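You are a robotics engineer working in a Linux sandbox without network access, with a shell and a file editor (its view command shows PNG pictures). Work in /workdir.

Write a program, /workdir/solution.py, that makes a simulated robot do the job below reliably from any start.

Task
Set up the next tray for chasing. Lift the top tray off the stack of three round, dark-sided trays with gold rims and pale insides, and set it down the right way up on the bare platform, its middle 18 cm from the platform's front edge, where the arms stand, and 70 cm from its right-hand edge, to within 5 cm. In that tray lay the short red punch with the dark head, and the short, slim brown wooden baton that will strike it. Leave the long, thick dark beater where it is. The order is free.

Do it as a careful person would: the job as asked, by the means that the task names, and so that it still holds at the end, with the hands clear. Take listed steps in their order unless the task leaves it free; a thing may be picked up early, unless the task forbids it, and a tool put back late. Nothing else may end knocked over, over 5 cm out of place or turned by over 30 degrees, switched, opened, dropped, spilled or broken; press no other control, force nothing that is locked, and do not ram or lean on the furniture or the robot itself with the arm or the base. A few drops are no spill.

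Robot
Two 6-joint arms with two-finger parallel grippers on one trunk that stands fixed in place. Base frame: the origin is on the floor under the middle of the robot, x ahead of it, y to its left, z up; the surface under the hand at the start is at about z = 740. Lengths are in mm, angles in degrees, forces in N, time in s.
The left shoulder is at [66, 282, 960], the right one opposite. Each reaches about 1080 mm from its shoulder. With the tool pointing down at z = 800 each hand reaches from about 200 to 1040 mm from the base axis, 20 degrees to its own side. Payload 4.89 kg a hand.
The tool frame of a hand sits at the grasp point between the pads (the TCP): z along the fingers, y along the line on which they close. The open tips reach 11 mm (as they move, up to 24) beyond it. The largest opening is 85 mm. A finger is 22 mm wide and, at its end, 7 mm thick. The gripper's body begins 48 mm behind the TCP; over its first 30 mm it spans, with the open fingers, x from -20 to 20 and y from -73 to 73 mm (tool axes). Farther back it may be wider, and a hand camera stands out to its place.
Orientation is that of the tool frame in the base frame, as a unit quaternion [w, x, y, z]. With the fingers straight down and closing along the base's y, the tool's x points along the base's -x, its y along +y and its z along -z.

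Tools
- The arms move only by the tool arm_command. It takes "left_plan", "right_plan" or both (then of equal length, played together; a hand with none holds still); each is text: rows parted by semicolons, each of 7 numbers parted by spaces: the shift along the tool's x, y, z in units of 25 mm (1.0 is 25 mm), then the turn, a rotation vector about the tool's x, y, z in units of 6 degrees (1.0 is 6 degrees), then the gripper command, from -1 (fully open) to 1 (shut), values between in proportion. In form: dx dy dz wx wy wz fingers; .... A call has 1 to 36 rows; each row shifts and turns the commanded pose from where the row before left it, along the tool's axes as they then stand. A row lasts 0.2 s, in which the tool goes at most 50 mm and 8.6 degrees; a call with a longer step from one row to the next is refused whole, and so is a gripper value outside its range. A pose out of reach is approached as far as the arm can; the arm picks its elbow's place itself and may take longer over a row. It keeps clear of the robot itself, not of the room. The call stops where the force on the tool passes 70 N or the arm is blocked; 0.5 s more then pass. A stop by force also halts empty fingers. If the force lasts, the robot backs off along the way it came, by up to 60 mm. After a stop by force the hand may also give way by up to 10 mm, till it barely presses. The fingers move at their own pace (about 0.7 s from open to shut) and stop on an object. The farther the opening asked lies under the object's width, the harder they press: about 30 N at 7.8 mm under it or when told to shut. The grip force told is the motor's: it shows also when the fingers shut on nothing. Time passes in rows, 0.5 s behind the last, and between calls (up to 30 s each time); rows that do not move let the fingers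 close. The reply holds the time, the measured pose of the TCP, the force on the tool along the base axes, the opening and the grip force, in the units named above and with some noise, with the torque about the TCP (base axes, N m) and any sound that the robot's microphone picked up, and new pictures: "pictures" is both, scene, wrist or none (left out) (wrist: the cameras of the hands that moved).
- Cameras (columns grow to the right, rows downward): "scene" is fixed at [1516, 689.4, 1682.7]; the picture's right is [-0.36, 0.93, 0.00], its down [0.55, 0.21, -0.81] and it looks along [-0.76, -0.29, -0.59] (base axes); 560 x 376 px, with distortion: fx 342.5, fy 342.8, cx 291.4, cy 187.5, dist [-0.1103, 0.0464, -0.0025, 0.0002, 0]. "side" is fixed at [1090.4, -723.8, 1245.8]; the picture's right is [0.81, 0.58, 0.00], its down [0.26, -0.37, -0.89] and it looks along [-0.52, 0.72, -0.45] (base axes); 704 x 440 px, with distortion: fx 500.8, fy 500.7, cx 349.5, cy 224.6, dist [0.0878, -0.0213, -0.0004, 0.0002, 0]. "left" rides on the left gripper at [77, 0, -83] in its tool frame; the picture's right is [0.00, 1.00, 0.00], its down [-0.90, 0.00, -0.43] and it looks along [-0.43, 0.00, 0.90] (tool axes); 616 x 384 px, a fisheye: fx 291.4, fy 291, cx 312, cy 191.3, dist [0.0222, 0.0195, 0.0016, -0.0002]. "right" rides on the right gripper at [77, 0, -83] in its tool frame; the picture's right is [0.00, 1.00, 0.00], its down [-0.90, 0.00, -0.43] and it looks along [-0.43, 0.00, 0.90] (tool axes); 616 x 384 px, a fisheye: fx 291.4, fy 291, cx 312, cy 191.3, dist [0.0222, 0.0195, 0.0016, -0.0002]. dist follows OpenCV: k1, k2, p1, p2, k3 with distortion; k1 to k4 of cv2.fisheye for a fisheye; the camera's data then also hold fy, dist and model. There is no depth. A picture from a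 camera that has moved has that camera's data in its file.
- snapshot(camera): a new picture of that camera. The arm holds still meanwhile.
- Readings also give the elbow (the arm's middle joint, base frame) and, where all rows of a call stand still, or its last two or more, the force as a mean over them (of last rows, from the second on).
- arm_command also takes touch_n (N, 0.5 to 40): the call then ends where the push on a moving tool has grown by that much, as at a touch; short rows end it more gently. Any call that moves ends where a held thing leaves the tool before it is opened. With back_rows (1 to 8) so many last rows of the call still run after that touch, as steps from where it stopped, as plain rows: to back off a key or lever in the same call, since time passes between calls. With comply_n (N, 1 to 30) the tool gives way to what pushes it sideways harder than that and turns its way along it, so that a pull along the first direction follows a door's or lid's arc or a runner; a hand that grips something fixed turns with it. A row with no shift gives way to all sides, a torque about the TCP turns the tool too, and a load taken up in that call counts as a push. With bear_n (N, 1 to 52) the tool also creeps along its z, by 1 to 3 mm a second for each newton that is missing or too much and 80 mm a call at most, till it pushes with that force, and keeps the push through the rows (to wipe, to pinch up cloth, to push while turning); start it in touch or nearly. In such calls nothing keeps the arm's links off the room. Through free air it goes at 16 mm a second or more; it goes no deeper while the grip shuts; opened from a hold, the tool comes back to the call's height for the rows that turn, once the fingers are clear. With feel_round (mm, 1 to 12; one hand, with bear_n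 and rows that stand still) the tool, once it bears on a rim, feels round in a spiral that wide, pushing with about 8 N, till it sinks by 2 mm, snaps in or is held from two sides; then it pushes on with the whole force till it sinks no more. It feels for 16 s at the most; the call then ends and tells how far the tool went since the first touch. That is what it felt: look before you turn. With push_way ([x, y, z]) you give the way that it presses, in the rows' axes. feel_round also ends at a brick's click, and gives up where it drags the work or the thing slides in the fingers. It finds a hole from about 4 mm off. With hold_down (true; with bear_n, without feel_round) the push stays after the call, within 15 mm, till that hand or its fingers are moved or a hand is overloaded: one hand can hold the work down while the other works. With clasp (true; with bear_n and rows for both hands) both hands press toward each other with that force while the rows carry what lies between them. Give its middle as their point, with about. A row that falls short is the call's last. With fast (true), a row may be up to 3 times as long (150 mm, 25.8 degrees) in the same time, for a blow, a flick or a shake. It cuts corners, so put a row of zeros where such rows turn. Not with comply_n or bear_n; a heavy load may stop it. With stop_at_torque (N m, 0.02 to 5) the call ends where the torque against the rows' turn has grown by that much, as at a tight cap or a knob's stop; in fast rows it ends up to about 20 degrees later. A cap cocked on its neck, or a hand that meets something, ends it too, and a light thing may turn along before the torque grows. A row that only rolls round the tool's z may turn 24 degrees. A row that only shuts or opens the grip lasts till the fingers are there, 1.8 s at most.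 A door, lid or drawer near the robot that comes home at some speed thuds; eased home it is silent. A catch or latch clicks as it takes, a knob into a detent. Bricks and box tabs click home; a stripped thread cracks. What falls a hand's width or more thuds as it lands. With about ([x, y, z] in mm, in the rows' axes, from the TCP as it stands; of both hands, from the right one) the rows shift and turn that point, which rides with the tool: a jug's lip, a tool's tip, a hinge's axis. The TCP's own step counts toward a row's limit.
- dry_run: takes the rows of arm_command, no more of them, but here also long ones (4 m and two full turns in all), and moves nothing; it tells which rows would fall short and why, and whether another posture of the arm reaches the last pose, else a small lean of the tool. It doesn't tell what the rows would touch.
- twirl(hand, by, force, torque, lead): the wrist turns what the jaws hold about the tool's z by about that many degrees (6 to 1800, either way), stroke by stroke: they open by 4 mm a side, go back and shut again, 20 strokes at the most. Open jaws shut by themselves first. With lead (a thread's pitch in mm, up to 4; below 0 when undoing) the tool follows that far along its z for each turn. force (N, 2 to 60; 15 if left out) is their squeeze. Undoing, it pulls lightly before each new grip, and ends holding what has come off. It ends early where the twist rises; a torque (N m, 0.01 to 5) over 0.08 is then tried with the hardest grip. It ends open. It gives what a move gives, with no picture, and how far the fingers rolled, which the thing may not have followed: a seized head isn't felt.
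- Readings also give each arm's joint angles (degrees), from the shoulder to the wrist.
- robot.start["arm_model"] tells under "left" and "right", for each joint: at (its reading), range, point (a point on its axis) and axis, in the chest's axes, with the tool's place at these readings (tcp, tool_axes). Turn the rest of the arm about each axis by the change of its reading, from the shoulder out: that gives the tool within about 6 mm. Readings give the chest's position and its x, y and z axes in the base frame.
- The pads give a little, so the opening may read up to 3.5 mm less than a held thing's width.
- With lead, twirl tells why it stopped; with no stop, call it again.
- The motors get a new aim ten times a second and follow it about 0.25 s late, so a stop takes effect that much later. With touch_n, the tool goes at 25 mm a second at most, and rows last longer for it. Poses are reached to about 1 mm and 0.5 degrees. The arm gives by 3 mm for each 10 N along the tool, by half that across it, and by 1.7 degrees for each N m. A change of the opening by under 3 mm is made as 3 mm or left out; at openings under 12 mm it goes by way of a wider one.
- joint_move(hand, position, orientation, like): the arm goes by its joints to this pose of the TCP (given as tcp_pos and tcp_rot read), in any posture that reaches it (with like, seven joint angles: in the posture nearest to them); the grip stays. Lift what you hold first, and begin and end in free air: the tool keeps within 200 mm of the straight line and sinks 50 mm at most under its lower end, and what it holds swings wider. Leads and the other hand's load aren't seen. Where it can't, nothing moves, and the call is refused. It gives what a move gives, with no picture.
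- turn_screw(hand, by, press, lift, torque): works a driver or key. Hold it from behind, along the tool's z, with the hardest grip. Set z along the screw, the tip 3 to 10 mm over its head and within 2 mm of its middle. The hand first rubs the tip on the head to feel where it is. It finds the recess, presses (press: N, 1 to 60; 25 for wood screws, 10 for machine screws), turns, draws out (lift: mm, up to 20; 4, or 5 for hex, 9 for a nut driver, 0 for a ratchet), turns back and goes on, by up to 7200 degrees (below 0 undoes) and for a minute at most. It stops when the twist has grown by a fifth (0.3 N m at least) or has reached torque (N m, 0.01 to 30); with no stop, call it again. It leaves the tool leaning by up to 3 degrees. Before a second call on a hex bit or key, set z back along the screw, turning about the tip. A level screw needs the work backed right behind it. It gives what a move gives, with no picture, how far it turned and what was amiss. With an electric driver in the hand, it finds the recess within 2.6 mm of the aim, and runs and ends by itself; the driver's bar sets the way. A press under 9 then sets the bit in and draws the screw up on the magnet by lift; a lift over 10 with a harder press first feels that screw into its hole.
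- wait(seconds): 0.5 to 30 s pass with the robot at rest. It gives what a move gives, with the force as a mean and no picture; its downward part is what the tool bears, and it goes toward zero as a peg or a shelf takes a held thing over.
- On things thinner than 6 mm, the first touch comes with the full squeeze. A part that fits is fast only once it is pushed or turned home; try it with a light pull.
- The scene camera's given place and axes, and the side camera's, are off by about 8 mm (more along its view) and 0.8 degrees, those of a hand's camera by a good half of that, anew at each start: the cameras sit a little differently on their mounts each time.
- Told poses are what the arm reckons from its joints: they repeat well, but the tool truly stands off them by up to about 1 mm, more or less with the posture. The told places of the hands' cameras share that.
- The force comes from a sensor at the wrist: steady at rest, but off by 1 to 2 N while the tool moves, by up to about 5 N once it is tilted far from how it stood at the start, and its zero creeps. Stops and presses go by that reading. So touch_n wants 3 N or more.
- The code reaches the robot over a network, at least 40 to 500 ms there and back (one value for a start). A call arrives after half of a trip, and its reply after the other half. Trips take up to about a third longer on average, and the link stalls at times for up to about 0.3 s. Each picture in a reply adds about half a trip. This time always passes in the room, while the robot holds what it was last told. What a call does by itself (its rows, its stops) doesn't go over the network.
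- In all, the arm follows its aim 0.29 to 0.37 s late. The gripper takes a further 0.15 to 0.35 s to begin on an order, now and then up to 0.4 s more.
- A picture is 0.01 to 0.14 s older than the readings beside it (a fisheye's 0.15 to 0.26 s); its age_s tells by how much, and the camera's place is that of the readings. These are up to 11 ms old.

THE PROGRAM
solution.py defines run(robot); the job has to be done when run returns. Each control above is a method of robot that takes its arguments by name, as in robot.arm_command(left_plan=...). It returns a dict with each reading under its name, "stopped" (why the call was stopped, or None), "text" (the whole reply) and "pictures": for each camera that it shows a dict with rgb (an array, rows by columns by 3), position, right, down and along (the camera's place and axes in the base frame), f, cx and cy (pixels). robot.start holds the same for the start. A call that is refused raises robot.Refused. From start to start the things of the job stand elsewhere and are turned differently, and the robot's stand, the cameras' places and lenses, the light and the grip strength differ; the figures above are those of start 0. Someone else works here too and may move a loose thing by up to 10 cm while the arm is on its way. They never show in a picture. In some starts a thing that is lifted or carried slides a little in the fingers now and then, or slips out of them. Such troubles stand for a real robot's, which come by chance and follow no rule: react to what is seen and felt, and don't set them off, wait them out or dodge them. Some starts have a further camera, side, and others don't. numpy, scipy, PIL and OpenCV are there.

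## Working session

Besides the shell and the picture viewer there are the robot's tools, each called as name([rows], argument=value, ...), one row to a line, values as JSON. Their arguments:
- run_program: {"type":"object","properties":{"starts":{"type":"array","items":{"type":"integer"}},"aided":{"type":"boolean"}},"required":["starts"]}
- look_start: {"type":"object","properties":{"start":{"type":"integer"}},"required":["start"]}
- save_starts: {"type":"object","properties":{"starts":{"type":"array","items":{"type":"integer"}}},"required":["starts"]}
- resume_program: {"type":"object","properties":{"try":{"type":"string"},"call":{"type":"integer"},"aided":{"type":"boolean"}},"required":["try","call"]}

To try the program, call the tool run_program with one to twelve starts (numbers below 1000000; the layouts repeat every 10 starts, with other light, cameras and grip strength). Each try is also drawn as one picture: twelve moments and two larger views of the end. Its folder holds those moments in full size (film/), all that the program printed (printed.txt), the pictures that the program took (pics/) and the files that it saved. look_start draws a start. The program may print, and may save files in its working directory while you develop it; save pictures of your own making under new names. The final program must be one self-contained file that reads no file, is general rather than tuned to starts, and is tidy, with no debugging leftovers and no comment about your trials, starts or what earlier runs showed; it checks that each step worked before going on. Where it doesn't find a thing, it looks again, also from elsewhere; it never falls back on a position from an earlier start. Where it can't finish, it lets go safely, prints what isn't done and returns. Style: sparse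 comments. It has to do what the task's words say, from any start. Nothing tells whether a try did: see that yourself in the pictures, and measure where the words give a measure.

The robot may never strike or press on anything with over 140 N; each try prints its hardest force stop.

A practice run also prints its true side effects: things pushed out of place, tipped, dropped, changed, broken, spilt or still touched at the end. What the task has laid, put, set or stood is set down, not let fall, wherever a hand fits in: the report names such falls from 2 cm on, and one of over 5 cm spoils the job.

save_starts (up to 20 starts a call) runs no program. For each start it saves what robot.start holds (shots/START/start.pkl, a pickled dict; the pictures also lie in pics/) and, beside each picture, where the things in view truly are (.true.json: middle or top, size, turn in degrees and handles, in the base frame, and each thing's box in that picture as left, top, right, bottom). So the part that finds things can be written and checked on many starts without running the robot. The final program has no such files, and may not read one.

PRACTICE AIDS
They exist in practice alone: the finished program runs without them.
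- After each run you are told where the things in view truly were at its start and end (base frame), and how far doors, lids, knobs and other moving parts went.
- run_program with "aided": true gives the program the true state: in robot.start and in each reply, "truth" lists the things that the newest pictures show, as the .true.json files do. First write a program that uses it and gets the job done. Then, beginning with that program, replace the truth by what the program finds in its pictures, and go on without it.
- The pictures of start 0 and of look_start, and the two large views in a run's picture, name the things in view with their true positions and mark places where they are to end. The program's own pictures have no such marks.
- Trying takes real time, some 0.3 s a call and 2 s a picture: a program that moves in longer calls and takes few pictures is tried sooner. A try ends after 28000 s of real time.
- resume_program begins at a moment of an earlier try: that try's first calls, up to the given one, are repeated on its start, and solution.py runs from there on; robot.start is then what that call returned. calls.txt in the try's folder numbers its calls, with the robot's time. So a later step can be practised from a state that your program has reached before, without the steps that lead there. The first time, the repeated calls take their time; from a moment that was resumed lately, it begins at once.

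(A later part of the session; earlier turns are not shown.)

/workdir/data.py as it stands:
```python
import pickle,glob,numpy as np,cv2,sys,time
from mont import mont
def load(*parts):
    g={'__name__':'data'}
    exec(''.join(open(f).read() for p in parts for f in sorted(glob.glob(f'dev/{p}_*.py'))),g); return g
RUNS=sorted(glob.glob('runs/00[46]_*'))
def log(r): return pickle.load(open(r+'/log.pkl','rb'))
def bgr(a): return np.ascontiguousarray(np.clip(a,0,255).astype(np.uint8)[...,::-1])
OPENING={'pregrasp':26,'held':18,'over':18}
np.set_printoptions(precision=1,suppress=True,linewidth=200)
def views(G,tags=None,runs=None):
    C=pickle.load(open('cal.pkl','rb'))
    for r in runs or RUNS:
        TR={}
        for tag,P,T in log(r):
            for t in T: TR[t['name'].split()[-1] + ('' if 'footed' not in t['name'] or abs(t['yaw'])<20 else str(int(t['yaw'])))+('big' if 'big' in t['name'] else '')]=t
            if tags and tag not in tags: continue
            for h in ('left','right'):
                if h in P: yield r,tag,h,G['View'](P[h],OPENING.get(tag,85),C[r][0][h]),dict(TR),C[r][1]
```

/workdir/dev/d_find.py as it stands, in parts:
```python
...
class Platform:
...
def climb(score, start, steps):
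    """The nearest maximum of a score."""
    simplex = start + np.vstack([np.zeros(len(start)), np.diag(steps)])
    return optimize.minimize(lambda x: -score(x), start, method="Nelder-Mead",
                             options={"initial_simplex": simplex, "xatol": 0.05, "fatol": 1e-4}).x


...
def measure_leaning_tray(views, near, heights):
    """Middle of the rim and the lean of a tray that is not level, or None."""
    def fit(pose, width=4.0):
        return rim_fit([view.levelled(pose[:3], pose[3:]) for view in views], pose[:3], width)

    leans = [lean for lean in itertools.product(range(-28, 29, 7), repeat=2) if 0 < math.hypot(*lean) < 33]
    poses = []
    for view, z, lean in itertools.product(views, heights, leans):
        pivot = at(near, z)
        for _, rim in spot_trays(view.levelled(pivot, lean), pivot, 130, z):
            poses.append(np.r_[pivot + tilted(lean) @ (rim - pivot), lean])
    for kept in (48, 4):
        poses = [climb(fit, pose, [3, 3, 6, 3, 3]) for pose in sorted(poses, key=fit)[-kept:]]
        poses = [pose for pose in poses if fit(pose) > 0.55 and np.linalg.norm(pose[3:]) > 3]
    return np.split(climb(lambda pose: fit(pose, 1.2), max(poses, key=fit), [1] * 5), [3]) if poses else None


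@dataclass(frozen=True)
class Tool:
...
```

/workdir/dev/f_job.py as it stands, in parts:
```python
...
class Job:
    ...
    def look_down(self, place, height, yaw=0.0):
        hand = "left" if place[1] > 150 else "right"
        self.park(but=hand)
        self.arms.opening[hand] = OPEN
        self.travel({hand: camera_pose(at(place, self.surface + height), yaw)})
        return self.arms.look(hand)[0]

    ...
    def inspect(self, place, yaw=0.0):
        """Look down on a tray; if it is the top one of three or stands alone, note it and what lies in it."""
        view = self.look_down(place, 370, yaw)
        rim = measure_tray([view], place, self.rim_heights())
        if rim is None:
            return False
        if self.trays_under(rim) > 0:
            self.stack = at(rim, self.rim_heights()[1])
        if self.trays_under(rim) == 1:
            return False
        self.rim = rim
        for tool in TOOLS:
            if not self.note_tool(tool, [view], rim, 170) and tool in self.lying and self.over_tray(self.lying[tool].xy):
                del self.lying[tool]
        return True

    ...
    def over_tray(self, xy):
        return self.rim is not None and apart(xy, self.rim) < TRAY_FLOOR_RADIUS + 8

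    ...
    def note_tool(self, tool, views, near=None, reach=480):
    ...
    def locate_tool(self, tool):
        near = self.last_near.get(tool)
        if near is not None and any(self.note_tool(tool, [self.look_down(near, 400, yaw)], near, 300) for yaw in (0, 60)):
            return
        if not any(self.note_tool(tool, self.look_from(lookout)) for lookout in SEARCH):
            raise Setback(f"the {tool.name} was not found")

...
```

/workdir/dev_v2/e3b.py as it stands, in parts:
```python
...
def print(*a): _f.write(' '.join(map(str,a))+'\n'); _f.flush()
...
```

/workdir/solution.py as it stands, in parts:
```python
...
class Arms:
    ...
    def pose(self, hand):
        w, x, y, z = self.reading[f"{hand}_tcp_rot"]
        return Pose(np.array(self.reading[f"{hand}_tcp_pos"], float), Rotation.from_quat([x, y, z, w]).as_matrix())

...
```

```bash
cd /workdir && python - <<'E'
p='dev/d_find.py'
s=open(p).read()
old=s[s.index("    for kept in (48, 4):"):s.index("@dataclass(frozen=True)")]
new='''    for kept, width in ((48, 4.0), (4, 4.0), (1, 1.2)):
        steps = 0.75 * width * np.array([1, 1, 2, 1, 1])
        poses = [climb(lambda p: fit(p, width), pose, steps) for pose in sorted(poses, key=fit)[-kept:]]
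        poses = [pose for pose in poses if fit(pose) > 0.55 and np.linalg.norm(pose[3:]) > 3]
    return np.split(poses[0], [3]) if poses else None


'''
open(p,'w').write(s.replace(old,new))

p='dev/f_job.py'
s=open(p).read()
s=s.replace('''            if not self.note_tool(tool, [view], rim, 170) and tool in self.lying and self.over_tray(self.lying[tool].xy):
                del self.lying[tool]
''','''            seen = self.note_tool(tool, [view], rim, 170)
            if not seen and tool in self.lying and self.over_tray(self.lying[tool].xy):
                del self.lying[tool]
''')
s=s.replace('''        near = self.last_near.get(tool)
        if near is not None and any(self.note_tool(tool, [self.look_down(near, 400, yaw)], near, 300) for yaw in (0, 60)):
            return
''','''        near = self.last_near.get(tool)
        for yaw in (0, 60):
            if near is not None and self.note_tool(tool, [self.look_down(near, 400, yaw)], near, 300):
                return
''')
open(p,'w').write(s)
E
cat build.sh; ./build.sh; wc -l solution.py; awk 'length>120{print FILENAME": "FNR": "length}' solution.py; python -m pyflakes solution.py 2>&1 | head; python -m pycodestyle --max-line-length=120 solution.py 2>&1 | head; grep -n "open(\|pickle\|truth\|#" solution.py; python -c "import solution; print('ok')"; cat t_lean.py
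```

```text
#!/bin/bash
cd /workdir; cat dev/[a-f]_*.py "$@" > solution.py; python3 -m py_compile solution.py
949 solution.py
python3.13: No module named pyflakes
python3.13: No module named pycodestyle
32:# Camera stations, mirrored for the right hand: x, y, height over the surface, yaw, pitch.
587:    # Getting about
604:    # Looking
739:    # The tray
789:    # The tools
835:        # A finger that lands on a mat's edge or the tray's wall gets past it with a narrower opening.
895:    # Letting go
910:    # The whole job
ok
from data import *
G=load('a','b','c','d')
for s,near in ((12,(752,-174)),(10,(673,-102)),(17,(818,-224)),(18,(694,-155)),(19,(590,-125)),(13,(605,-199))):
    V=[G['View'](*v) for v in pickle.load(open(f'runs/021_start{s}/views.pkl','rb'))[11:13]]
    t=time.process_time(); m=G['measure_leaning_tray'](V,np.array(near),(820,837))
    if m: print(s,m,m[0]-25.5*G['tilted'](m[1])[:,2],'%.2f'%G['rim_fit']([v.levelled(*m) for v in V],m[0]),time.process_time()-t)
    else: print(s,None)
```

```bash
cd /workdir && time python t_lean.py; python - <<'E'
import ast,re
src=open('/workdir/solution.py').read()
t=ast.parse(src)
names=[]
for n in ast.walk(t):
    if isinstance(n,(ast.FunctionDef,ast.ClassDef)): names.append(n.name)
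for n in t.body:
    if isinstance(n,ast.Assign):
        for x in ast.walk(n.targets[0]):
            if isinstance(x,ast.Name): names.append(x.id)
    if isinstance(n,(ast.Import,ast.ImportFrom)):
        names+= [a.asname or a.name for a in n.names]
print([n for n in names if len(re.findall(r'\b'+n+r'\b',src))<2])
E
```

```text
12 None
10 [array([ 629.7, -155.8,  831.7]), array([ -6.5, -29.2])] [ 642.1 -158.6  809.6] 0.77 6.174826314000001
17 [array([ 825.6, -225.3,  835. ]), array([4.9, 5.4])] [ 823.2 -223.1  809.7] 0.79 7.635313925000002
18 [array([ 710.8, -166.7,  843.4]), array([ 6.9, 10.1])] [ 706.4 -163.7  818.5] 0.78 8.082779217999999
19 [array([ 576.3, -125.2,  825.2]), array([-13.4, -20.3])] [ 585.1 -130.9  801.9] 0.72 7.913582782999999
13 [array([ 600.2, -195.7,  814.1]), array([ -8.6, -13.3])] [ 606.1 -199.5  789.6] 0.79 7.949965044999999
[]
real	0m44.766s
user	0m44.842s
sys	0m0.112s
```

run_program(starts=[50200,50311,50422,50533,50644,50755,50866,50977,51088,51199,61203,71317])

```text
start 50200: the program ran to its end; ended at 157 s after 61 calls; force stops 0; side effects: none; picture: runs/023_start50200/film.png
truly, at the start (base frame, mm): black footed tray middle [796.0, -194.0, 799.0], turned 0.0 degrees; platform front strip top [403.0, 535.0, 740.0], turned -90.0 degrees; short red punch middle [766.0, 78.0, 744.0], turned 66.0 degrees; short wooden baton middle [341.0, 359.0, 751.0], turned -18.0 degrees; tarnished brass plate middle [425.0, -380.0, 751.0], turned -90.0 degrees; black footed tray middle [797.0, -192.0, 782.0], turned -45.0 degrees; dark wooden beater middle [776.0, 211.0, 766.0], turned 35.0 degrees; black footed tray middle [798.0, -190.0, 765.0], turned -90.0 degrees
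truly, at the end (base frame, mm): black footed tray middle [441.0, 67.0, 765.0], turned 3.0 degrees; platform front strip top [403.0, 535.0, 740.0], turned -90.0 degrees; short red punch middle [414.0, 3.0, 761.0], turned 66.0 degrees; short wooden baton middle [442.0, 66.0, 768.0], turned -18.0 degrees; tarnished brass plate middle [425.0, -380.0, 751.0], turned -90.0 degrees
Done: the tray is at its place, with the punch and the baton in it.

start 50311: the program ran to its end; ended at 174 s after 61 calls; force stops 0; side effects: none; picture: runs/023_start50311/film.png
truly, at the start (base frame, mm): black footed tray middle [796.0, -245.0, 799.0], turned 0.0 degrees; platform front strip top [403.0, 485.0, 740.0], turned -90.0 degrees; short red punch middle [766.0, 28.0, 744.0], turned 66.0 degrees; short wooden baton middle [333.0, 463.0, 751.0], turned 121.0 degrees; black footed tray middle [797.0, -242.0, 782.0], turned -45.0 degrees; black footed tray middle [798.0, -240.0, 765.0], turned -90.0 degrees; dark wooden beater middle [776.0, 161.0, 766.0], turned 35.0 degrees; tarnished brass plate middle [425.0, -430.0, 751.0], turned -90.0 degrees; red graver middle [943.0, 438.0, 915.0], turned 53.0 degrees
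truly, at the end (base frame, mm): black footed tray middle [449.0, 17.0, 765.0], turned 1.0 degrees; platform front strip top [403.0, 485.0, 740.0], turned -90.0 degrees; short red punch middle [505.0, 47.0, 761.0], turned 30.0 degrees; short wooden baton middle [447.0, 18.0, 768.0], turned 121.0 degrees; tarnished brass plate middle [425.0, -430.0, 751.0], turned -90.0 degrees
Done: the tray is at its place, with the punch and the baton in it.

start 50422: the program ran to its end; ended at 156 s after 61 calls; force stops 0; side effects: none; picture: runs/023_start50422/film.png
truly, at the start (base frame, mm): black footed tray middle [846.0, -245.0, 799.0], turned 0.0 degrees; platform front strip top [453.0, 485.0, 740.0], turned -90.0 degrees; short red punch middle [816.0, 28.0, 744.0], turned 66.0 degrees; short wooden baton middle [401.0, 281.0, 751.0], turned 48.0 degrees; black footed tray middle [847.0, -242.0, 782.0], turned -45.0 degrees; black footed tray middle [848.0, -240.0, 765.0], turned -90.0 degrees; tarnished brass plate middle [475.0, -430.0, 751.0], turned -90.0 degrees; oilstone middle [750.0, -540.0, 757.0], turned 0.0 degrees
truly, at the end (base frame, mm): black footed tray middle [500.0, 19.0, 765.0], turned 1.0 degrees; platform front strip top [453.0, 485.0, 740.0], turned -90.0 degrees; short red punch middle [550.0, -31.0, 761.0], turned 135.0 degrees; short wooden baton middle [499.0, 18.0, 768.0], turned 48.0 degrees; tarnished brass plate middle [475.0, -430.0, 751.0], turned -90.0 degrees
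Done: the tray is at its place, with the punch and the baton in it.

start 50533: the program ran to its end; ended at 175 s after 65 calls; force stops 0; side effects: none; picture: runs/023_start50533/film.png
truly, at the start (base frame, mm): black footed tray middle [796.0, -344.0, 799.0], turned 0.0 degrees; platform front strip top [403.0, 385.0, 740.0], turned -90.0 degrees; short red punch middle [766.0, -72.0, 744.0], turned 66.0 degrees; short wooden baton middle [314.0, 334.0, 751.0], turned -78.0 degrees; black footed tray middle [797.0, -342.0, 782.0], turned -45.0 degrees; black footed tray middle [798.0, -340.0, 765.0], turned -90.0 degrees; dark wooden beater middle [776.0, 61.0, 766.0], turned 35.0 degrees; oilstone middle [700.0, -640.0, 757.0], turned 0.0 degrees; tarnished brass plate middle [425.0, -530.0, 751.0], turned -90.0 degrees
truly, at the end (base frame, mm): black footed tray middle [446.0, -82.0, 765.0], turned 1.0 degrees; platform front strip top [403.0, 385.0, 740.0], turned -90.0 degrees; short red punch middle [378.0, -101.0, 761.0], turned 16.0 degrees; short wooden baton middle [447.0, -82.0, 768.0], turned -78.0 degrees
Done: the tray is at its place, with the punch and the baton in it.

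start 50644: the program ran to its end; ended at 170 s after 67 calls; force stops 0; side effects: none; picture: runs/023_start50644/film.png
truly, at the start (base frame, mm): black footed tray middle [746.0, -244.0, 799.0], turned 0.0 degrees; platform front strip top [353.0, 485.0, 740.0], turned -90.0 degrees; short red punch middle [716.0, 28.0, 744.0], turned 66.0 degrees; short wooden baton middle [290.0, 319.0, 751.0], turned -95.0 degrees; black footed tray middle [747.0, -242.0, 782.0], turned -45.0 degrees; black footed tray middle [748.0, -240.0, 765.0], turned -90.0 degrees; dark wooden beater middle [726.0, 161.0, 766.0], turned 35.0 degrees; tarnished brass plate middle [375.0, -430.0, 751.0], turned -90.0 degrees
truly, at the end (base frame, mm): black footed tray middle [396.0, 17.0, 765.0], turned 1.0 degrees; platform front strip top [353.0, 485.0, 740.0], turned -90.0 degrees; short red punch middle [326.0, 15.0, 761.0], turned 0.0 degrees; short wooden baton middle [396.0, 16.0, 768.0], turned -96.0 degrees; tarnished brass plate middle [375.0, -430.0, 751.0], turned -90.0 degrees
Done: the tray is at its place, with the punch and the baton in it.

start 50755: the program ran to its end; ended at 152 s after 61 calls; force stops 0; side effects: none; picture: runs/023_start50755/film.png
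truly, at the start (base frame, mm): black footed tray middle [746.0, -194.0, 799.0], turned 0.0 degrees; platform front strip top [353.0, 535.0, 740.0], turned -90.0 degrees; short red punch middle [716.0, 78.0, 744.0], turned 66.0 degrees; short wooden baton middle [388.0, 338.0, 751.0], turned 134.0 degrees; red graver middle [893.0, 488.0, 915.0], turned 53.0 degrees; dark wooden beater middle [726.0, 211.0, 766.0], turned 35.0 degrees; black footed tray middle [747.0, -192.0, 782.0], turned -45.0 degrees; black footed tray middle [748.0, -190.0, 765.0], turned -90.0 degrees; oilstone middle [650.0, -490.0, 757.0], turned 0.0 degrees; tarnished brass plate middle [375.0, -380.0, 751.0], turned -90.0 degrees; big engraved tray middle [1012.0, 533.0, 936.0], turned -78.0 degrees
truly, at the end (base frame, mm): black footed tray middle [400.0, 67.0, 765.0], turned 1.0 degrees; platform front strip top [353.0, 535.0, 740.0], turned -90.0 degrees; short red punch middle [355.0, 21.0, 761.0], turned 46.0 degrees; short wooden baton middle [401.0, 69.0, 768.0], turned 134.0 degrees; tarnished brass plate middle [375.0, -380.0, 751.0], turned -90.0 degrees; oilstone middle [650.0, -490.0, 757.0], turned 0.0 degrees
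Done: the tray is at its place, with the punch and the baton in it.

start 50866: the program ran to its end; ended at 163 s after 61 calls; force stops 0; side effects: none; picture: runs/023_start50866/film.png
truly, at the start (base frame, mm): black footed tray middle [746.0, -244.0, 799.0], turned 0.0 degrees; platform front strip top [353.0, 485.0, 740.0], turned -90.0 degrees; short red punch middle [716.0, 28.0, 744.0], turned 66.0 degrees; short wooden baton middle [409.0, 317.0, 751.0], turned -100.0 degrees; dark wooden beater middle [726.0, 161.0, 766.0], turned 35.0 degrees; black footed tray middle [747.0, -242.0, 782.0], turned -45.0 degrees; black footed tray middle [748.0, -240.0, 765.0], turned -90.0 degrees
truly, at the end (base frame, mm): black footed tray middle [395.0, 18.0, 765.0], turned 3.0 degrees; platform front strip top [353.0, 485.0, 740.0], turned -90.0 degrees; short red punch middle [465.0, 3.0, 761.0], turned 165.0 degrees; short wooden baton middle [396.0, 20.0, 768.0], turned -100.0 degrees; tarnished brass plate middle [375.0, -430.0, 751.0], turned -90.0 degrees
Done: the tray is at its place, with the punch and the baton in it.

start 50977: the program ran to its end; ended at 165 s after 61 calls; force stops 0; side effects: none; picture: runs/023_start50977/film.png
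truly, at the start (base frame, mm): black footed tray middle [846.0, -245.0, 799.0], turned 0.0 degrees; platform front strip top [453.0, 485.0, 740.0], turned -90.0 degrees; short red punch middle [816.0, 28.0, 744.0], turned 66.0 degrees; short wooden baton middle [471.0, 381.0, 751.0], turned 129.0 degrees; tarnished brass plate middle [475.0, -430.0, 751.0], turned -90.0 degrees; black footed tray middle [847.0, -242.0, 782.0], turned -45.0 degrees; black footed tray middle [848.0, -240.0, 765.0], turned -90.0 degrees; oilstone middle [750.0, -540.0, 757.0], turned 0.0 degrees
truly, at the end (base frame, mm): black footed tray middle [499.0, 20.0, 765.0], turned 1.0 degrees; platform front strip top [453.0, 485.0, 740.0], turned -90.0 degrees; short red punch middle [549.0, 69.0, 761.0], turned 44.0 degrees; short wooden baton middle [497.0, 20.0, 768.0], turned 129.0 degrees; tarnished brass plate middle [475.0, -430.0, 751.0], turned -90.0 degrees
Done: the tray is at its place, with the punch and the baton in it.

start 51088: the program ran to its end; ended at 168 s after 61 calls; force stops 0; side effects: none; picture: runs/023_start51088/film.png
truly, at the start (base frame, mm): black footed tray middle [746.0, -194.0, 799.0], turned 0.0 degrees; platform front strip top [353.0, 535.0, 740.0], turned -90.0 degrees; short red punch middle [716.0, 78.0, 744.0], turned 66.0 degrees; short wooden baton middle [408.0, 361.0, 751.0], turned 92.0 degrees; red graver middle [893.0, 488.0, 915.0], turned 53.0 degrees; dark wooden beater middle [726.0, 211.0, 766.0], turned 35.0 degrees; black footed tray middle [747.0, -192.0, 782.0], turned -45.0 degrees; black footed tray middle [748.0, -190.0, 765.0], turned -90.0 degrees; tarnished brass plate middle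 [375.0, -380.0, 751.0], turned -90.0 degrees; big engraved tray middle [1012.0, 534.0, 936.0], turned -78.0 degrees
truly, at the end (base frame, mm): black footed tray middle [391.0, 66.0, 765.0], turned 3.0 degrees; platform front strip top [353.0, 535.0, 740.0], turned -90.0 degrees; short red punch middle [456.0, 62.0, 761.0], turned 0.0 degrees; short wooden baton middle [391.0, 67.0, 768.0], turned 92.0 degrees; tarnished brass plate middle [375.0, -380.0, 751.0], turned -90.0 degrees; oilstone middle [650.0, -490.0, 757.0], turned 0.0 degrees
Done: the tray is at its place, with the punch and the baton in it.

start 51199: the program ran to its end; ended at 169 s after 62 calls; force stops 0; side effects: none; picture: runs/023_start51199/film.png
truly, at the start (base frame, mm): black footed tray middle [746.0, -244.0, 799.0], turned 0.0 degrees; platform front strip top [353.0, 485.0, 740.0], turned -90.0 degrees; short red punch middle [716.0, 28.0, 744.0], turned 66.0 degrees; short wooden baton middle [325.0, 469.0, 751.0], turned 51.0 degrees; black footed tray middle [747.0, -242.0, 782.0], turned -45.0 degrees; dark wooden beater middle [726.0, 161.0, 766.0], turned 35.0 degrees; black footed tray middle [748.0, -240.0, 765.0], turned -90.0 degrees; red graver middle [893.0, 438.0, 915.0], turned 53.0 degrees; tarnished brass plate middle [375.0, -430.0, 751.0], turned -90.0 degrees
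truly, at the end (base frame, mm): black footed tray middle [400.0, 16.0, 765.0], turned 1.0 degrees; platform front strip top [353.0, 485.0, 740.0], turned -90.0 degrees; short red punch middle [449.0, -33.0, 761.0], turned 135.0 degrees; short wooden baton middle [399.0, 14.0, 768.0], turned 51.0 degrees; tarnished brass plate middle [375.0, -430.0, 751.0], turned -90.0 degrees
Done: the tray is at its place, with the punch and the baton in it.

start 61203: the program ran to its end; ended at 168 s after 63 calls; force stops 0; side effects: none; picture: runs/023_start61203/film.png
truly, at the start (base frame, mm): black footed tray middle [796.0, -345.0, 799.0], turned 0.0 degrees; platform front strip top [403.0, 385.0, 740.0], turned -90.0 degrees; short red punch middle [766.0, -72.0, 744.0], turned 66.0 degrees; short wooden baton middle [314.0, 334.0, 751.0], turned -78.0 degrees; dark wooden beater middle [776.0, 61.0, 766.0], turned 35.0 degrees; black footed tray middle [797.0, -342.0, 782.0], turned -45.0 degrees; black footed tray middle [798.0, -340.0, 765.0], turned -90.0 degrees
truly, at the end (base frame, mm): black footed tray middle [450.0, -81.0, 765.0], turned 1.0 degrees; platform front strip top [403.0, 385.0, 740.0], turned -90.0 degrees; short red punch middle [514.0, -67.0, 761.0], turned 15.0 degrees; short wooden baton middle [448.0, -80.0, 768.0], turned -77.0 degrees
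Done: the tray is at its place, with the punch and the baton in it.

start 71317: the program ran to its end; ended at 164 s after 61 calls; force stops 0; side effects: none; picture: runs/023_start71317/film.png
truly, at the start (base frame, mm): black footed tray middle [846.0, -245.0, 799.0], turned 0.0 degrees; platform front strip top [453.0, 485.0, 740.0], turned -90.0 degrees; short red punch middle [816.0, 28.0, 744.0], turned 66.0 degrees; short wooden baton middle [471.0, 381.0, 751.0], turned 129.0 degrees; dark wooden beater middle [826.0, 161.0, 766.0], turned 35.0 degrees; tarnished brass plate middle [475.0, -430.0, 751.0], turned -90.0 degrees; red graver middle [993.0, 438.0, 915.0], turned 53.0 degrees
truly, at the end (base frame, mm): black footed tray middle [503.0, 19.0, 765.0], turned 2.0 degrees; platform front strip top [453.0, 485.0, 740.0], turned -90.0 degrees; short red punch middle [554.0, 65.0, 761.0], turned 44.0 degrees; short wooden baton middle [504.0, 19.0, 768.0], turned 129.0 degrees; tarnished brass plate middle [475.0, -430.0, 751.0], turned -90.0 degrees
Done: the tray is at its place, with the punch and the baton in it.
```

View /workdir/runs/023_start50200/film.png

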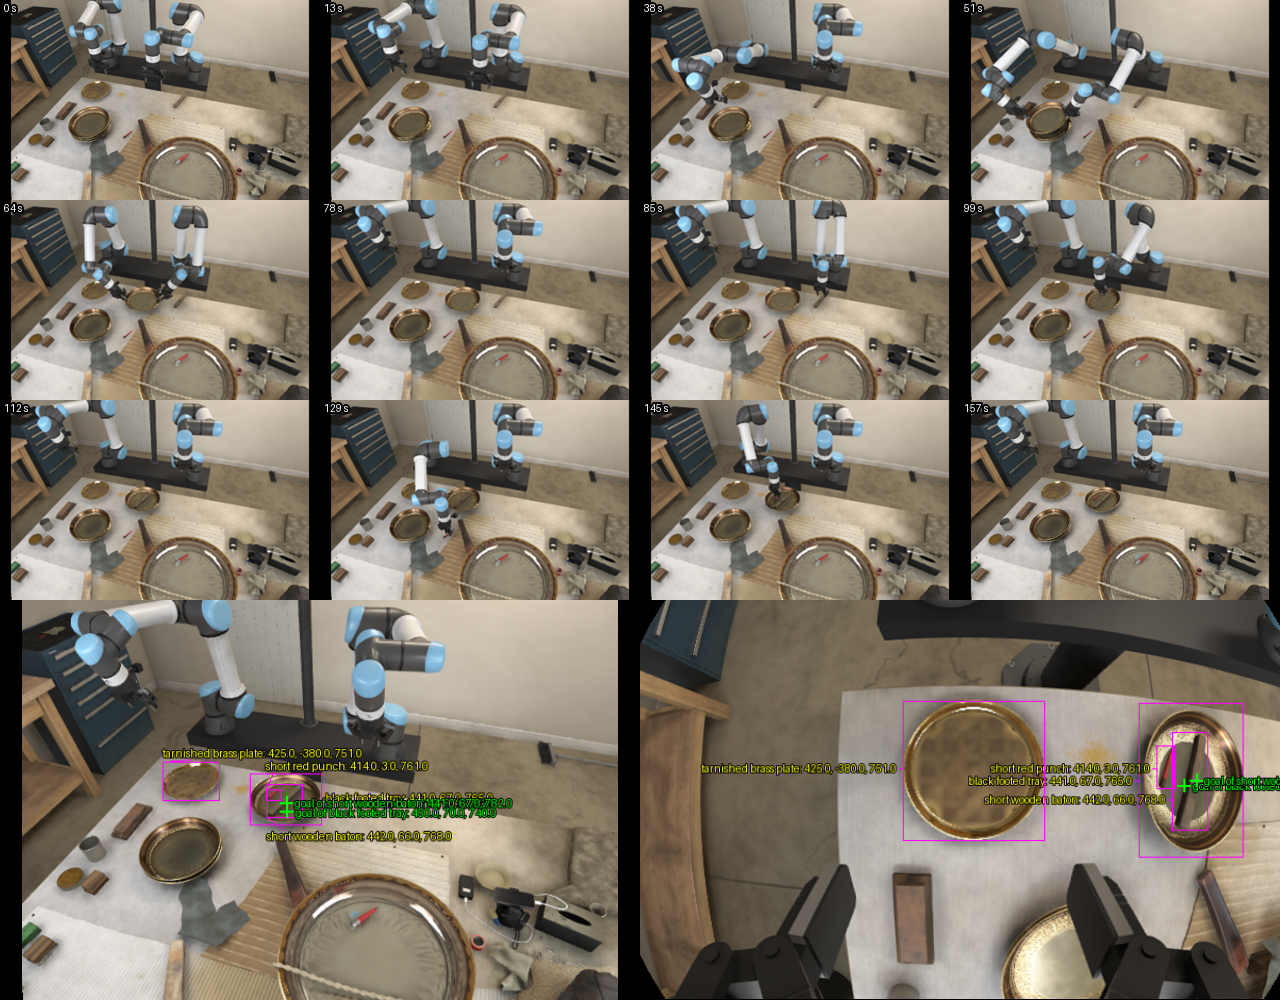

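```bash
cd /workdir && ls runs/023_start50200 runs/023_start50200/film; for s in 50533 50644 51199 61203; do echo == $s; cat runs/023_start$s/printed.txt; done; cut -c1-150 runs/023_start50644/calls.txt
```

```text
runs/023_start50200:
calls.txt
film
film.png
pics
printed.txt
solution.py

runs/023_start50200/film:
00_0s.png
01_13s.png
02_38s.png
03_51s.png
04_64s.png
05_78s.png
06_85s.png
07_99s.png
08_112s.png
09_129s.png
10_145s.png
11_157s.png
== 50533
Done: the tray is at its place, with the punch and the baton in it.
== 50644
Done: the tray is at its place, with the punch and the baton in it.
== 51199
Done: the tray is at its place, with the punch and the baton in it.
== 61203
Done: the tray is at its place, with the punch and the baton in it.
1 2.4 s arm_command
2 3.5 s arm_command
3 7.1 s arm_command
4 8.2 s arm_command
5 12.4 s arm_command
6 13.4 s arm_command
7 17.2 s arm_command
8 18.3 s arm_command
9 35.0 s arm_command
10 38.3 s arm_command
11 39.4 s arm_command
12 40.7 s dry_run
13 46.1 s arm_command
14 47.2 s arm_command
15 50.4 s arm_command
16 52.5 s arm_command
17 55.0 s arm_command
18 60.9 s arm_command
19 62.8 s arm_command
20 66.2 s arm_command
21 68.3 s arm_command
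22 70.9 s arm_command
23 74.2 s arm_command
24 77.6 s arm_command
25 78.7 s arm_command
26 83.1 s arm_command
27 83.4 s dry_run
28 83.7 s dry_run
29 84.0 s dry_run
30 84.2 s dry_run
31 84.6 s dry_run
32 84.8 s dry_run
33 85.1 s dry_run
34 90.4 s arm_command
35 91.5 s arm_command
36 93.8 s arm_command
37 98.1 s arm_command
38 99.4 s arm_command
39 101.3 s arm_command
40 101.6 s dry_run
41 103.9 s arm_command
42 107.5 s arm_command
43 108.6 s arm_command
44 113.1 s arm_command
45 115.0 s arm_command
46 117.5 s arm_command
47 121.6 s arm_command
48 125.2 s arm_command
49 126.4 s arm_command
50 127.5 s dry_run
51 131.0 s arm_command
52 132.2 s arm_command
53 134.7 s arm_command
54 138.9 s arm_command
55 140.0 s arm_command
56 141.9 s arm_command
57 142.2 s dry_run
58 144.6 s arm_command
59 148.7 s arm_command
60 149.8 s arm_command
61 154.6 s arm_command
62 156.5 s arm_command
63 159.0 s arm_command
64 163.3 s arm_command
65 164.4 s arm_command
66 168.7 s arm_command
67 169.9 s arm_command
```

run_program(starts=[130480,241591,352602,463713,574824,685935,796046,807157,918268,929379,333334,777778])

```text
start 130480: the program ran to its end; ended at 145 s after 61 calls; force stops 0; side effects: none; picture: runs/024_start130480/film.png
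truly, at the start (base frame, mm): black footed tray middle [796.0, -195.0, 799.0], turned 0.0 degrees; platform front strip top [403.0, 535.0, 740.0], turned -90.0 degrees; short red punch middle [766.0, 78.0, 744.0], turned 66.0 degrees; short wooden baton middle [341.0, 359.0, 751.0], turned -18.0 degrees; dark wooden beater middle [776.0, 211.0, 766.0], turned 35.0 degrees; red graver middle [943.0, 488.0, 915.0], turned 53.0 degrees; tarnished brass plate middle [425.0, -380.0, 751.0], turned -90.0 degrees; black footed tray middle [797.0, -192.0, 782.0], turned -45.0 degrees
truly, at the end (base frame, mm): black footed tray middle [450.0, 70.0, 765.0], turned 1.0 degrees; platform front strip top [403.0, 535.0, 740.0], turned -90.0 degrees; short red punch middle [425.0, 5.0, 761.0], turned 66.0 degrees; short wooden baton middle [449.0, 71.0, 768.0], turned -18.0 degrees; tarnished brass plate middle [425.0, -380.0, 751.0], turned -90.0 degrees
Done: the tray is at its place, with the punch and the baton in it.

start 241591: the program ran to its end; ended at 150 s after 61 calls; force stops 0; side effects: none; picture: runs/024_start241591/film.png
truly, at the start (base frame, mm): black footed tray middle [796.0, -245.0, 799.0], turned 0.0 degrees; platform front strip top [403.0, 485.0, 740.0], turned -90.0 degrees; short red punch middle [766.0, 28.0, 744.0], turned 66.0 degrees; short wooden baton middle [333.0, 463.0, 751.0], turned 121.0 degrees; dark wooden beater middle [776.0, 161.0, 766.0], turned 35.0 degrees; black footed tray middle [797.0, -242.0, 782.0], turned -45.0 degrees; tarnished brass plate middle [425.0, -430.0, 751.0], turned -90.0 degrees; black footed tray middle [798.0, -240.0, 765.0], turned -90.0 degrees; red graver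 middle [943.0, 438.0, 915.0], turned 53.0 degrees
truly, at the end (base frame, mm): black footed tray middle [448.0, 17.0, 765.0], turned 2.0 degrees; platform front strip top [403.0, 485.0, 740.0], turned -90.0 degrees; short red punch middle [506.0, 50.0, 761.0], turned 29.0 degrees; short wooden baton middle [447.0, 19.0, 768.0], turned 121.0 degrees; tarnished brass plate middle [425.0, -430.0, 751.0], turned -90.0 degrees
Done: the tray is at its place, with the punch and the baton in it.

start 352602: the program ran to its end; ended at 142 s after 61 calls; force stops 0; side effects: none; picture: runs/024_start352602/film.png
truly, at the start (base frame, mm): black footed tray middle [846.0, -245.0, 799.0], turned 0.0 degrees; platform front strip top [453.0, 485.0, 740.0], turned -90.0 degrees; short red punch middle [816.0, 28.0, 744.0], turned 66.0 degrees; short wooden baton middle [401.0, 281.0, 751.0], turned 48.0 degrees; tarnished brass plate middle [475.0, -430.0, 751.0], turned -90.0 degrees; black footed tray middle [847.0, -242.0, 782.0], turned -45.0 degrees; black footed tray middle [848.0, -240.0, 765.0], turned -90.0 degrees
truly, at the end (base frame, mm): black footed tray middle [503.0, 19.0, 765.0], turned 3.0 degrees; platform front strip top [453.0, 485.0, 740.0], turned -90.0 degrees; short red punch middle [553.0, -31.0, 761.0], turned 135.0 degrees; short wooden baton middle [501.0, 17.0, 768.0], turned 48.0 degrees; tarnished brass plate middle [475.0, -430.0, 751.0], turned -90.0 degrees
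Done: the tray is at its place, with the punch and the baton in it.

start 463713: the program ran to its end; ended at 157 s after 63 calls; force stops 0; side effects: none; picture: runs/024_start463713/film.png
truly, at the start (base frame, mm): black footed tray middle [796.0, -345.0, 799.0], turned 0.0 degrees; platform front strip top [403.0, 385.0, 740.0], turned -90.0 degrees; short red punch middle [766.0, -72.0, 744.0], turned 66.0 degrees; short wooden baton middle [314.0, 334.0, 751.0], turned -78.0 degrees; dark wooden beater middle [776.0, 61.0, 766.0], turned 35.0 degrees; black footed tray middle [797.0, -342.0, 782.0], turned -45.0 degrees; black footed tray middle [798.0, -340.0, 765.0], turned -90.0 degrees
truly, at the end (base frame, mm): black footed tray middle [443.0, -83.0, 765.0], turned 3.0 degrees; platform front strip top [403.0, 385.0, 740.0], turned -90.0 degrees; short red punch middle [505.0, -69.0, 761.0], turned 15.0 degrees; short wooden baton middle [441.0, -80.0, 768.0], turned -78.0 degrees
Done: the tray is at its place, with the punch and the baton in it.

start 574824: the program ran to its end; ended at 157 s after 67 calls; force stops 0; side effects: none; picture: runs/024_start574824/film.png
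truly, at the start (base frame, mm): black footed tray middle [746.0, -244.0, 799.0], turned 0.0 degrees; platform front strip top [353.0, 485.0, 740.0], turned -90.0 degrees; short red punch middle [716.0, 28.0, 744.0], turned 66.0 degrees; short wooden baton middle [290.0, 319.0, 751.0], turned -95.0 degrees; black footed tray middle [747.0, -242.0, 782.0], turned -45.0 degrees; black footed tray middle [748.0, -240.0, 765.0], turned -90.0 degrees; dark wooden beater middle [726.0, 161.0, 766.0], turned 35.0 degrees; oilstone middle [650.0, -540.0, 757.0], turned 0.0 degrees; red graver middle [893.0, 438.0, 915.0], turned 53.0 degrees; punch tin middle [830.0, -570.0, 775.0], turned -90.0 degrees; brown felt block middle [940.0, -480.0, 760.0], turned -5.0 degrees
truly, at the end (base frame, mm): black footed tray middle [405.0, 21.0, 765.0], turned 3.0 degrees; platform front strip top [353.0, 485.0, 740.0], turned -90.0 degrees; short red punch middle [335.0, 22.0, 761.0], turned -1.0 degrees; short wooden baton middle [404.0, 18.0, 768.0], turned -96.0 degrees; tarnished brass plate middle [375.0, -430.0, 751.0], turned -90.0 degrees
Done: the tray is at its place, with the punch and the baton in it.

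start 685935: the program ran to its end; ended at 148 s after 61 calls; force stops 0; side effects: none; picture: runs/024_start685935/film.png
truly, at the start (base frame, mm): black footed tray middle [746.0, -194.0, 799.0], turned 0.0 degrees; platform front strip top [353.0, 535.0, 740.0], turned -90.0 degrees; short red punch middle [716.0, 78.0, 744.0], turned 66.0 degrees; short wooden baton middle [388.0, 338.0, 751.0], turned 134.0 degrees; black footed tray middle [747.0, -192.0, 782.0], turned -45.0 degrees; black footed tray middle [748.0, -190.0, 765.0], turned -90.0 degrees; dark wooden beater middle [726.0, 211.0, 766.0], turned 35.0 degrees; tarnished brass plate middle [375.0, -380.0, 751.0], turned -90.0 degrees; oilstone middle [650.0, -490.0, 757.0], turned 0.0 degrees
truly, at the end (base frame, mm): black footed tray middle [396.0, 67.0, 765.0], turned 1.0 degrees; platform front strip top [353.0, 535.0, 740.0], turned -90.0 degrees; short red punch middle [443.0, 112.0, 761.0], turned 45.0 degrees; short wooden baton middle [394.0, 68.0, 768.0], turned 134.0 degrees; tarnished brass plate middle [375.0, -380.0, 751.0], turned -90.0 degrees; oilstone middle [650.0, -490.0, 757.0], turned 0.0 degrees
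Done: the tray is at its place, with the punch and the baton in it.

start 796046: the program ran to its end; ended at 148 s after 61 calls; force stops 0; side effects: none; picture: runs/024_start796046/film.png
truly, at the start (base frame, mm): black footed tray middle [746.0, -244.0, 799.0], turned 0.0 degrees; platform front strip top [353.0, 485.0, 740.0], turned -90.0 degrees; short red punch middle [716.0, 28.0, 744.0], turned 66.0 degrees; short wooden baton middle [409.0, 317.0, 751.0], turned -100.0 degrees; black footed tray middle [747.0, -242.0, 782.0], turned -45.0 degrees; dark wooden beater middle [726.0, 161.0, 766.0], turned 35.0 degrees; black footed tray middle [748.0, -240.0, 765.0], turned -90.0 degrees; tarnished brass plate middle [375.0, -430.0, 751.0], turned -90.0 degrees
truly, at the end (base frame, mm): black footed tray middle [396.0, 18.0, 765.0], turned 2.0 degrees; platform front strip top [353.0, 485.0, 740.0], turned -90.0 degrees; short red punch middle [465.0, 8.0, 761.0], turned 165.0 degrees; short wooden baton middle [395.0, 15.0, 768.0], turned -100.0 degrees; tarnished brass plate middle [375.0, -430.0, 751.0], turned -90.0 degrees
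Done: the tray is at its place, with the punch and the baton in it.

start 807157: the program ran to its end; ended at 151 s after 61 calls; force stops 0; side effects: none; picture: runs/024_start807157/film.png
truly, at the start (base frame, mm): black footed tray middle [846.0, -245.0, 799.0], turned 0.0 degrees; platform front strip top [453.0, 485.0, 740.0], turned -90.0 degrees; short red punch middle [816.0, 28.0, 744.0], turned 66.0 degrees; short wooden baton middle [471.0, 381.0, 751.0], turned 129.0 degrees; black footed tray middle [847.0, -242.0, 782.0], turned -45.0 degrees; tarnished brass plate middle [475.0, -430.0, 751.0], turned -90.0 degrees; black footed tray middle [848.0, -240.0, 765.0], turned -90.0 degrees
truly, at the end (base frame, mm): black footed tray middle [503.0, 17.0, 765.0], turned 3.0 degrees; platform front strip top [453.0, 485.0, 740.0], turned -90.0 degrees; short red punch middle [455.0, -34.0, 761.0], turned 45.0 degrees; short wooden baton middle [502.0, 19.0, 768.0], turned 129.0 degrees; tarnished brass plate middle [475.0, -430.0, 751.0], turned -90.0 degrees
Done: the tray is at its place, with the punch and the baton in it.

start 918268: the program ran to its end; ended at 153 s after 61 calls; force stops 0; side effects: none; picture: runs/024_start918268/film.png
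truly, at the start (base frame, mm): black footed tray middle [746.0, -194.0, 799.0], turned 0.0 degrees; platform front strip top [353.0, 535.0, 740.0], turned -90.0 degrees; short red punch middle [716.0, 78.0, 744.0], turned 66.0 degrees; short wooden baton middle [408.0, 361.0, 751.0], turned 92.0 degrees; black footed tray middle [747.0, -192.0, 782.0], turned -45.0 degrees; black footed tray middle [748.0, -190.0, 765.0], turned -90.0 degrees; dark wooden beater middle [726.0, 211.0, 766.0], turned 35.0 degrees; oilstone middle [650.0, -490.0, 757.0], turned 0.0 degrees; punch tin middle [830.0, -520.0, 775.0], turned -90.0 degrees; red graver middle [893.0, 488.0, 915.0], turned 53.0 degrees; brown felt block middle [940.0, -430.0, 760.0], turned -5.0 degrees; tarnished brass plate middle [375.0, -380.0, 751.0], turned -90.0 degrees; tin of oil-soaked felt middle [950.0, -530.0, 750.0], turned -90.0 degrees
truly, at the end (base frame, mm): black footed tray middle [395.0, 69.0, 765.0], turned 2.0 degrees; platform front strip top [353.0, 535.0, 740.0], turned -90.0 degrees; short red punch middle [330.0, 69.0, 761.0], turned -1.0 degrees; short wooden baton middle [395.0, 70.0, 768.0], turned 92.0 degrees; tarnished brass plate middle [375.0, -380.0, 751.0], turned -90.0 degrees; oilstone middle [650.0, -490.0, 757.0], turned 0.0 degrees
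Done: the tray is at its place, with the punch and the baton in it.

start 929379: the program ran to its end; ended at 168 s after 62 calls; force stops 0; side effects: none; picture: runs/024_start929379/film.png
truly, at the start (base frame, mm): black footed tray middle [746.0, -244.0, 799.0], turned 0.0 degrees; platform front strip top [353.0, 485.0, 740.0], turned -90.0 degrees; short red punch middle [716.0, 28.0, 744.0], turned 66.0 degrees; short wooden baton middle [325.0, 469.0, 751.0], turned 51.0 degrees; black footed tray middle [747.0, -242.0, 782.0], turned -45.0 degrees; black footed tray middle [748.0, -240.0, 765.0], turned -90.0 degrees; oilstone middle [650.0, -540.0, 757.0], turned 0.0 degrees; dark wooden beater middle [726.0, 161.0, 766.0], turned 35.0 degrees; punch tin middle [830.0, -570.0, 775.0], turned -90.0 degrees; brown felt block middle [940.0, -480.0, 760.0], turned -5.0 degrees; tarnished brass plate middle [375.0, -430.0, 751.0], turned -90.0 degrees
truly, at the end (base frame, mm): black footed tray middle [401.0, 21.0, 765.0], turned 2.0 degrees; platform front strip top [353.0, 485.0, 740.0], turned -90.0 degrees; short red punch middle [451.0, -27.0, 761.0], turned 134.0 degrees; short wooden baton middle [400.0, 20.0, 768.0], turned 51.0 degrees; tarnished brass plate middle [375.0, -430.0, 751.0], turned -90.0 degrees
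Done: the tray is at its place, with the punch and the baton in it.

start 333334: the program ran to its end; ended at 155 s after 64 calls; force stops 0; side effects: none; picture: runs/024_start333334/film.png
truly, at the start (base frame, mm): black footed tray middle [746.0, -244.0, 799.0], turned 0.0 degrees; platform front strip top [353.0, 485.0, 740.0], turned -90.0 degrees; short red punch middle [716.0, 28.0, 744.0], turned 66.0 degrees; short wooden baton middle [290.0, 319.0, 751.0], turned -95.0 degrees; black footed tray middle [747.0, -242.0, 782.0], turned -45.0 degrees; black footed tray middle [748.0, -240.0, 765.0], turned -90.0 degrees; dark wooden beater middle [726.0, 161.0, 766.0], turned 35.0 degrees; tarnished brass plate middle [375.0, -430.0, 751.0], turned -90.0 degrees; red graver middle [893.0, 438.0, 915.0], turned 53.0 degrees; oilstone middle [650.0, -540.0, 757.0], turned 0.0 degrees
truly, at the end (base frame, mm): black footed tray middle [399.0, 17.0, 765.0], turned 1.0 degrees; platform front strip top [353.0, 485.0, 740.0], turned -90.0 degrees; short red punch middle [330.0, 18.0, 761.0], turned -1.0 degrees; short wooden baton middle [401.0, 18.0, 768.0], turned -95.0 degrees; tarnished brass plate middle [375.0, -430.0, 751.0], turned -90.0 degrees
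Done: the tray is at its place, with the punch and the baton in it.

start 777778: the program ran to its end; ended at 150 s after 61 calls; force stops 0; side effects: none; picture: runs/024_start777778/film.png
truly, at the start (base frame, mm): black footed tray middle [746.0, -194.0, 799.0], turned 0.0 degrees; platform front strip top [353.0, 535.0, 740.0], turned -90.0 degrees; short red punch middle [716.0, 78.0, 744.0], turned 66.0 degrees; short wooden baton middle [408.0, 361.0, 751.0], turned 92.0 degrees; black footed tray middle [747.0, -192.0, 782.0], turned -45.0 degrees; dark wooden beater middle [726.0, 211.0, 766.0], turned 35.0 degrees; black footed tray middle [748.0, -190.0, 765.0], turned -90.0 degrees; red graver middle [893.0, 488.0, 915.0], turned 53.0 degrees; oilstone middle [650.0, -490.0, 757.0], turned 0.0 degrees; tarnished brass plate middle [375.0, -380.0, 751.0], turned -90.0 degrees; punch tin middle [830.0, -520.0, 775.0], turned -90.0 degrees; big engraved tray middle [1012.0, 533.0, 936.0], turned -78.0 degrees
truly, at the end (base frame, mm): black footed tray middle [394.0, 67.0, 765.0], turned 3.0 degrees; platform front strip top [353.0, 535.0, 740.0], turned -90.0 degrees; short red punch middle [459.0, 68.0, 761.0], turned -1.0 degrees; short wooden baton middle [394.0, 72.0, 768.0], turned 92.0 degrees; tarnished brass plate middle [375.0, -380.0, 751.0], turned -90.0 degrees; oilstone middle [650.0, -490.0, 757.0], turned 0.0 degrees
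Done: the tray is at its place, with the punch and the baton in it.
```

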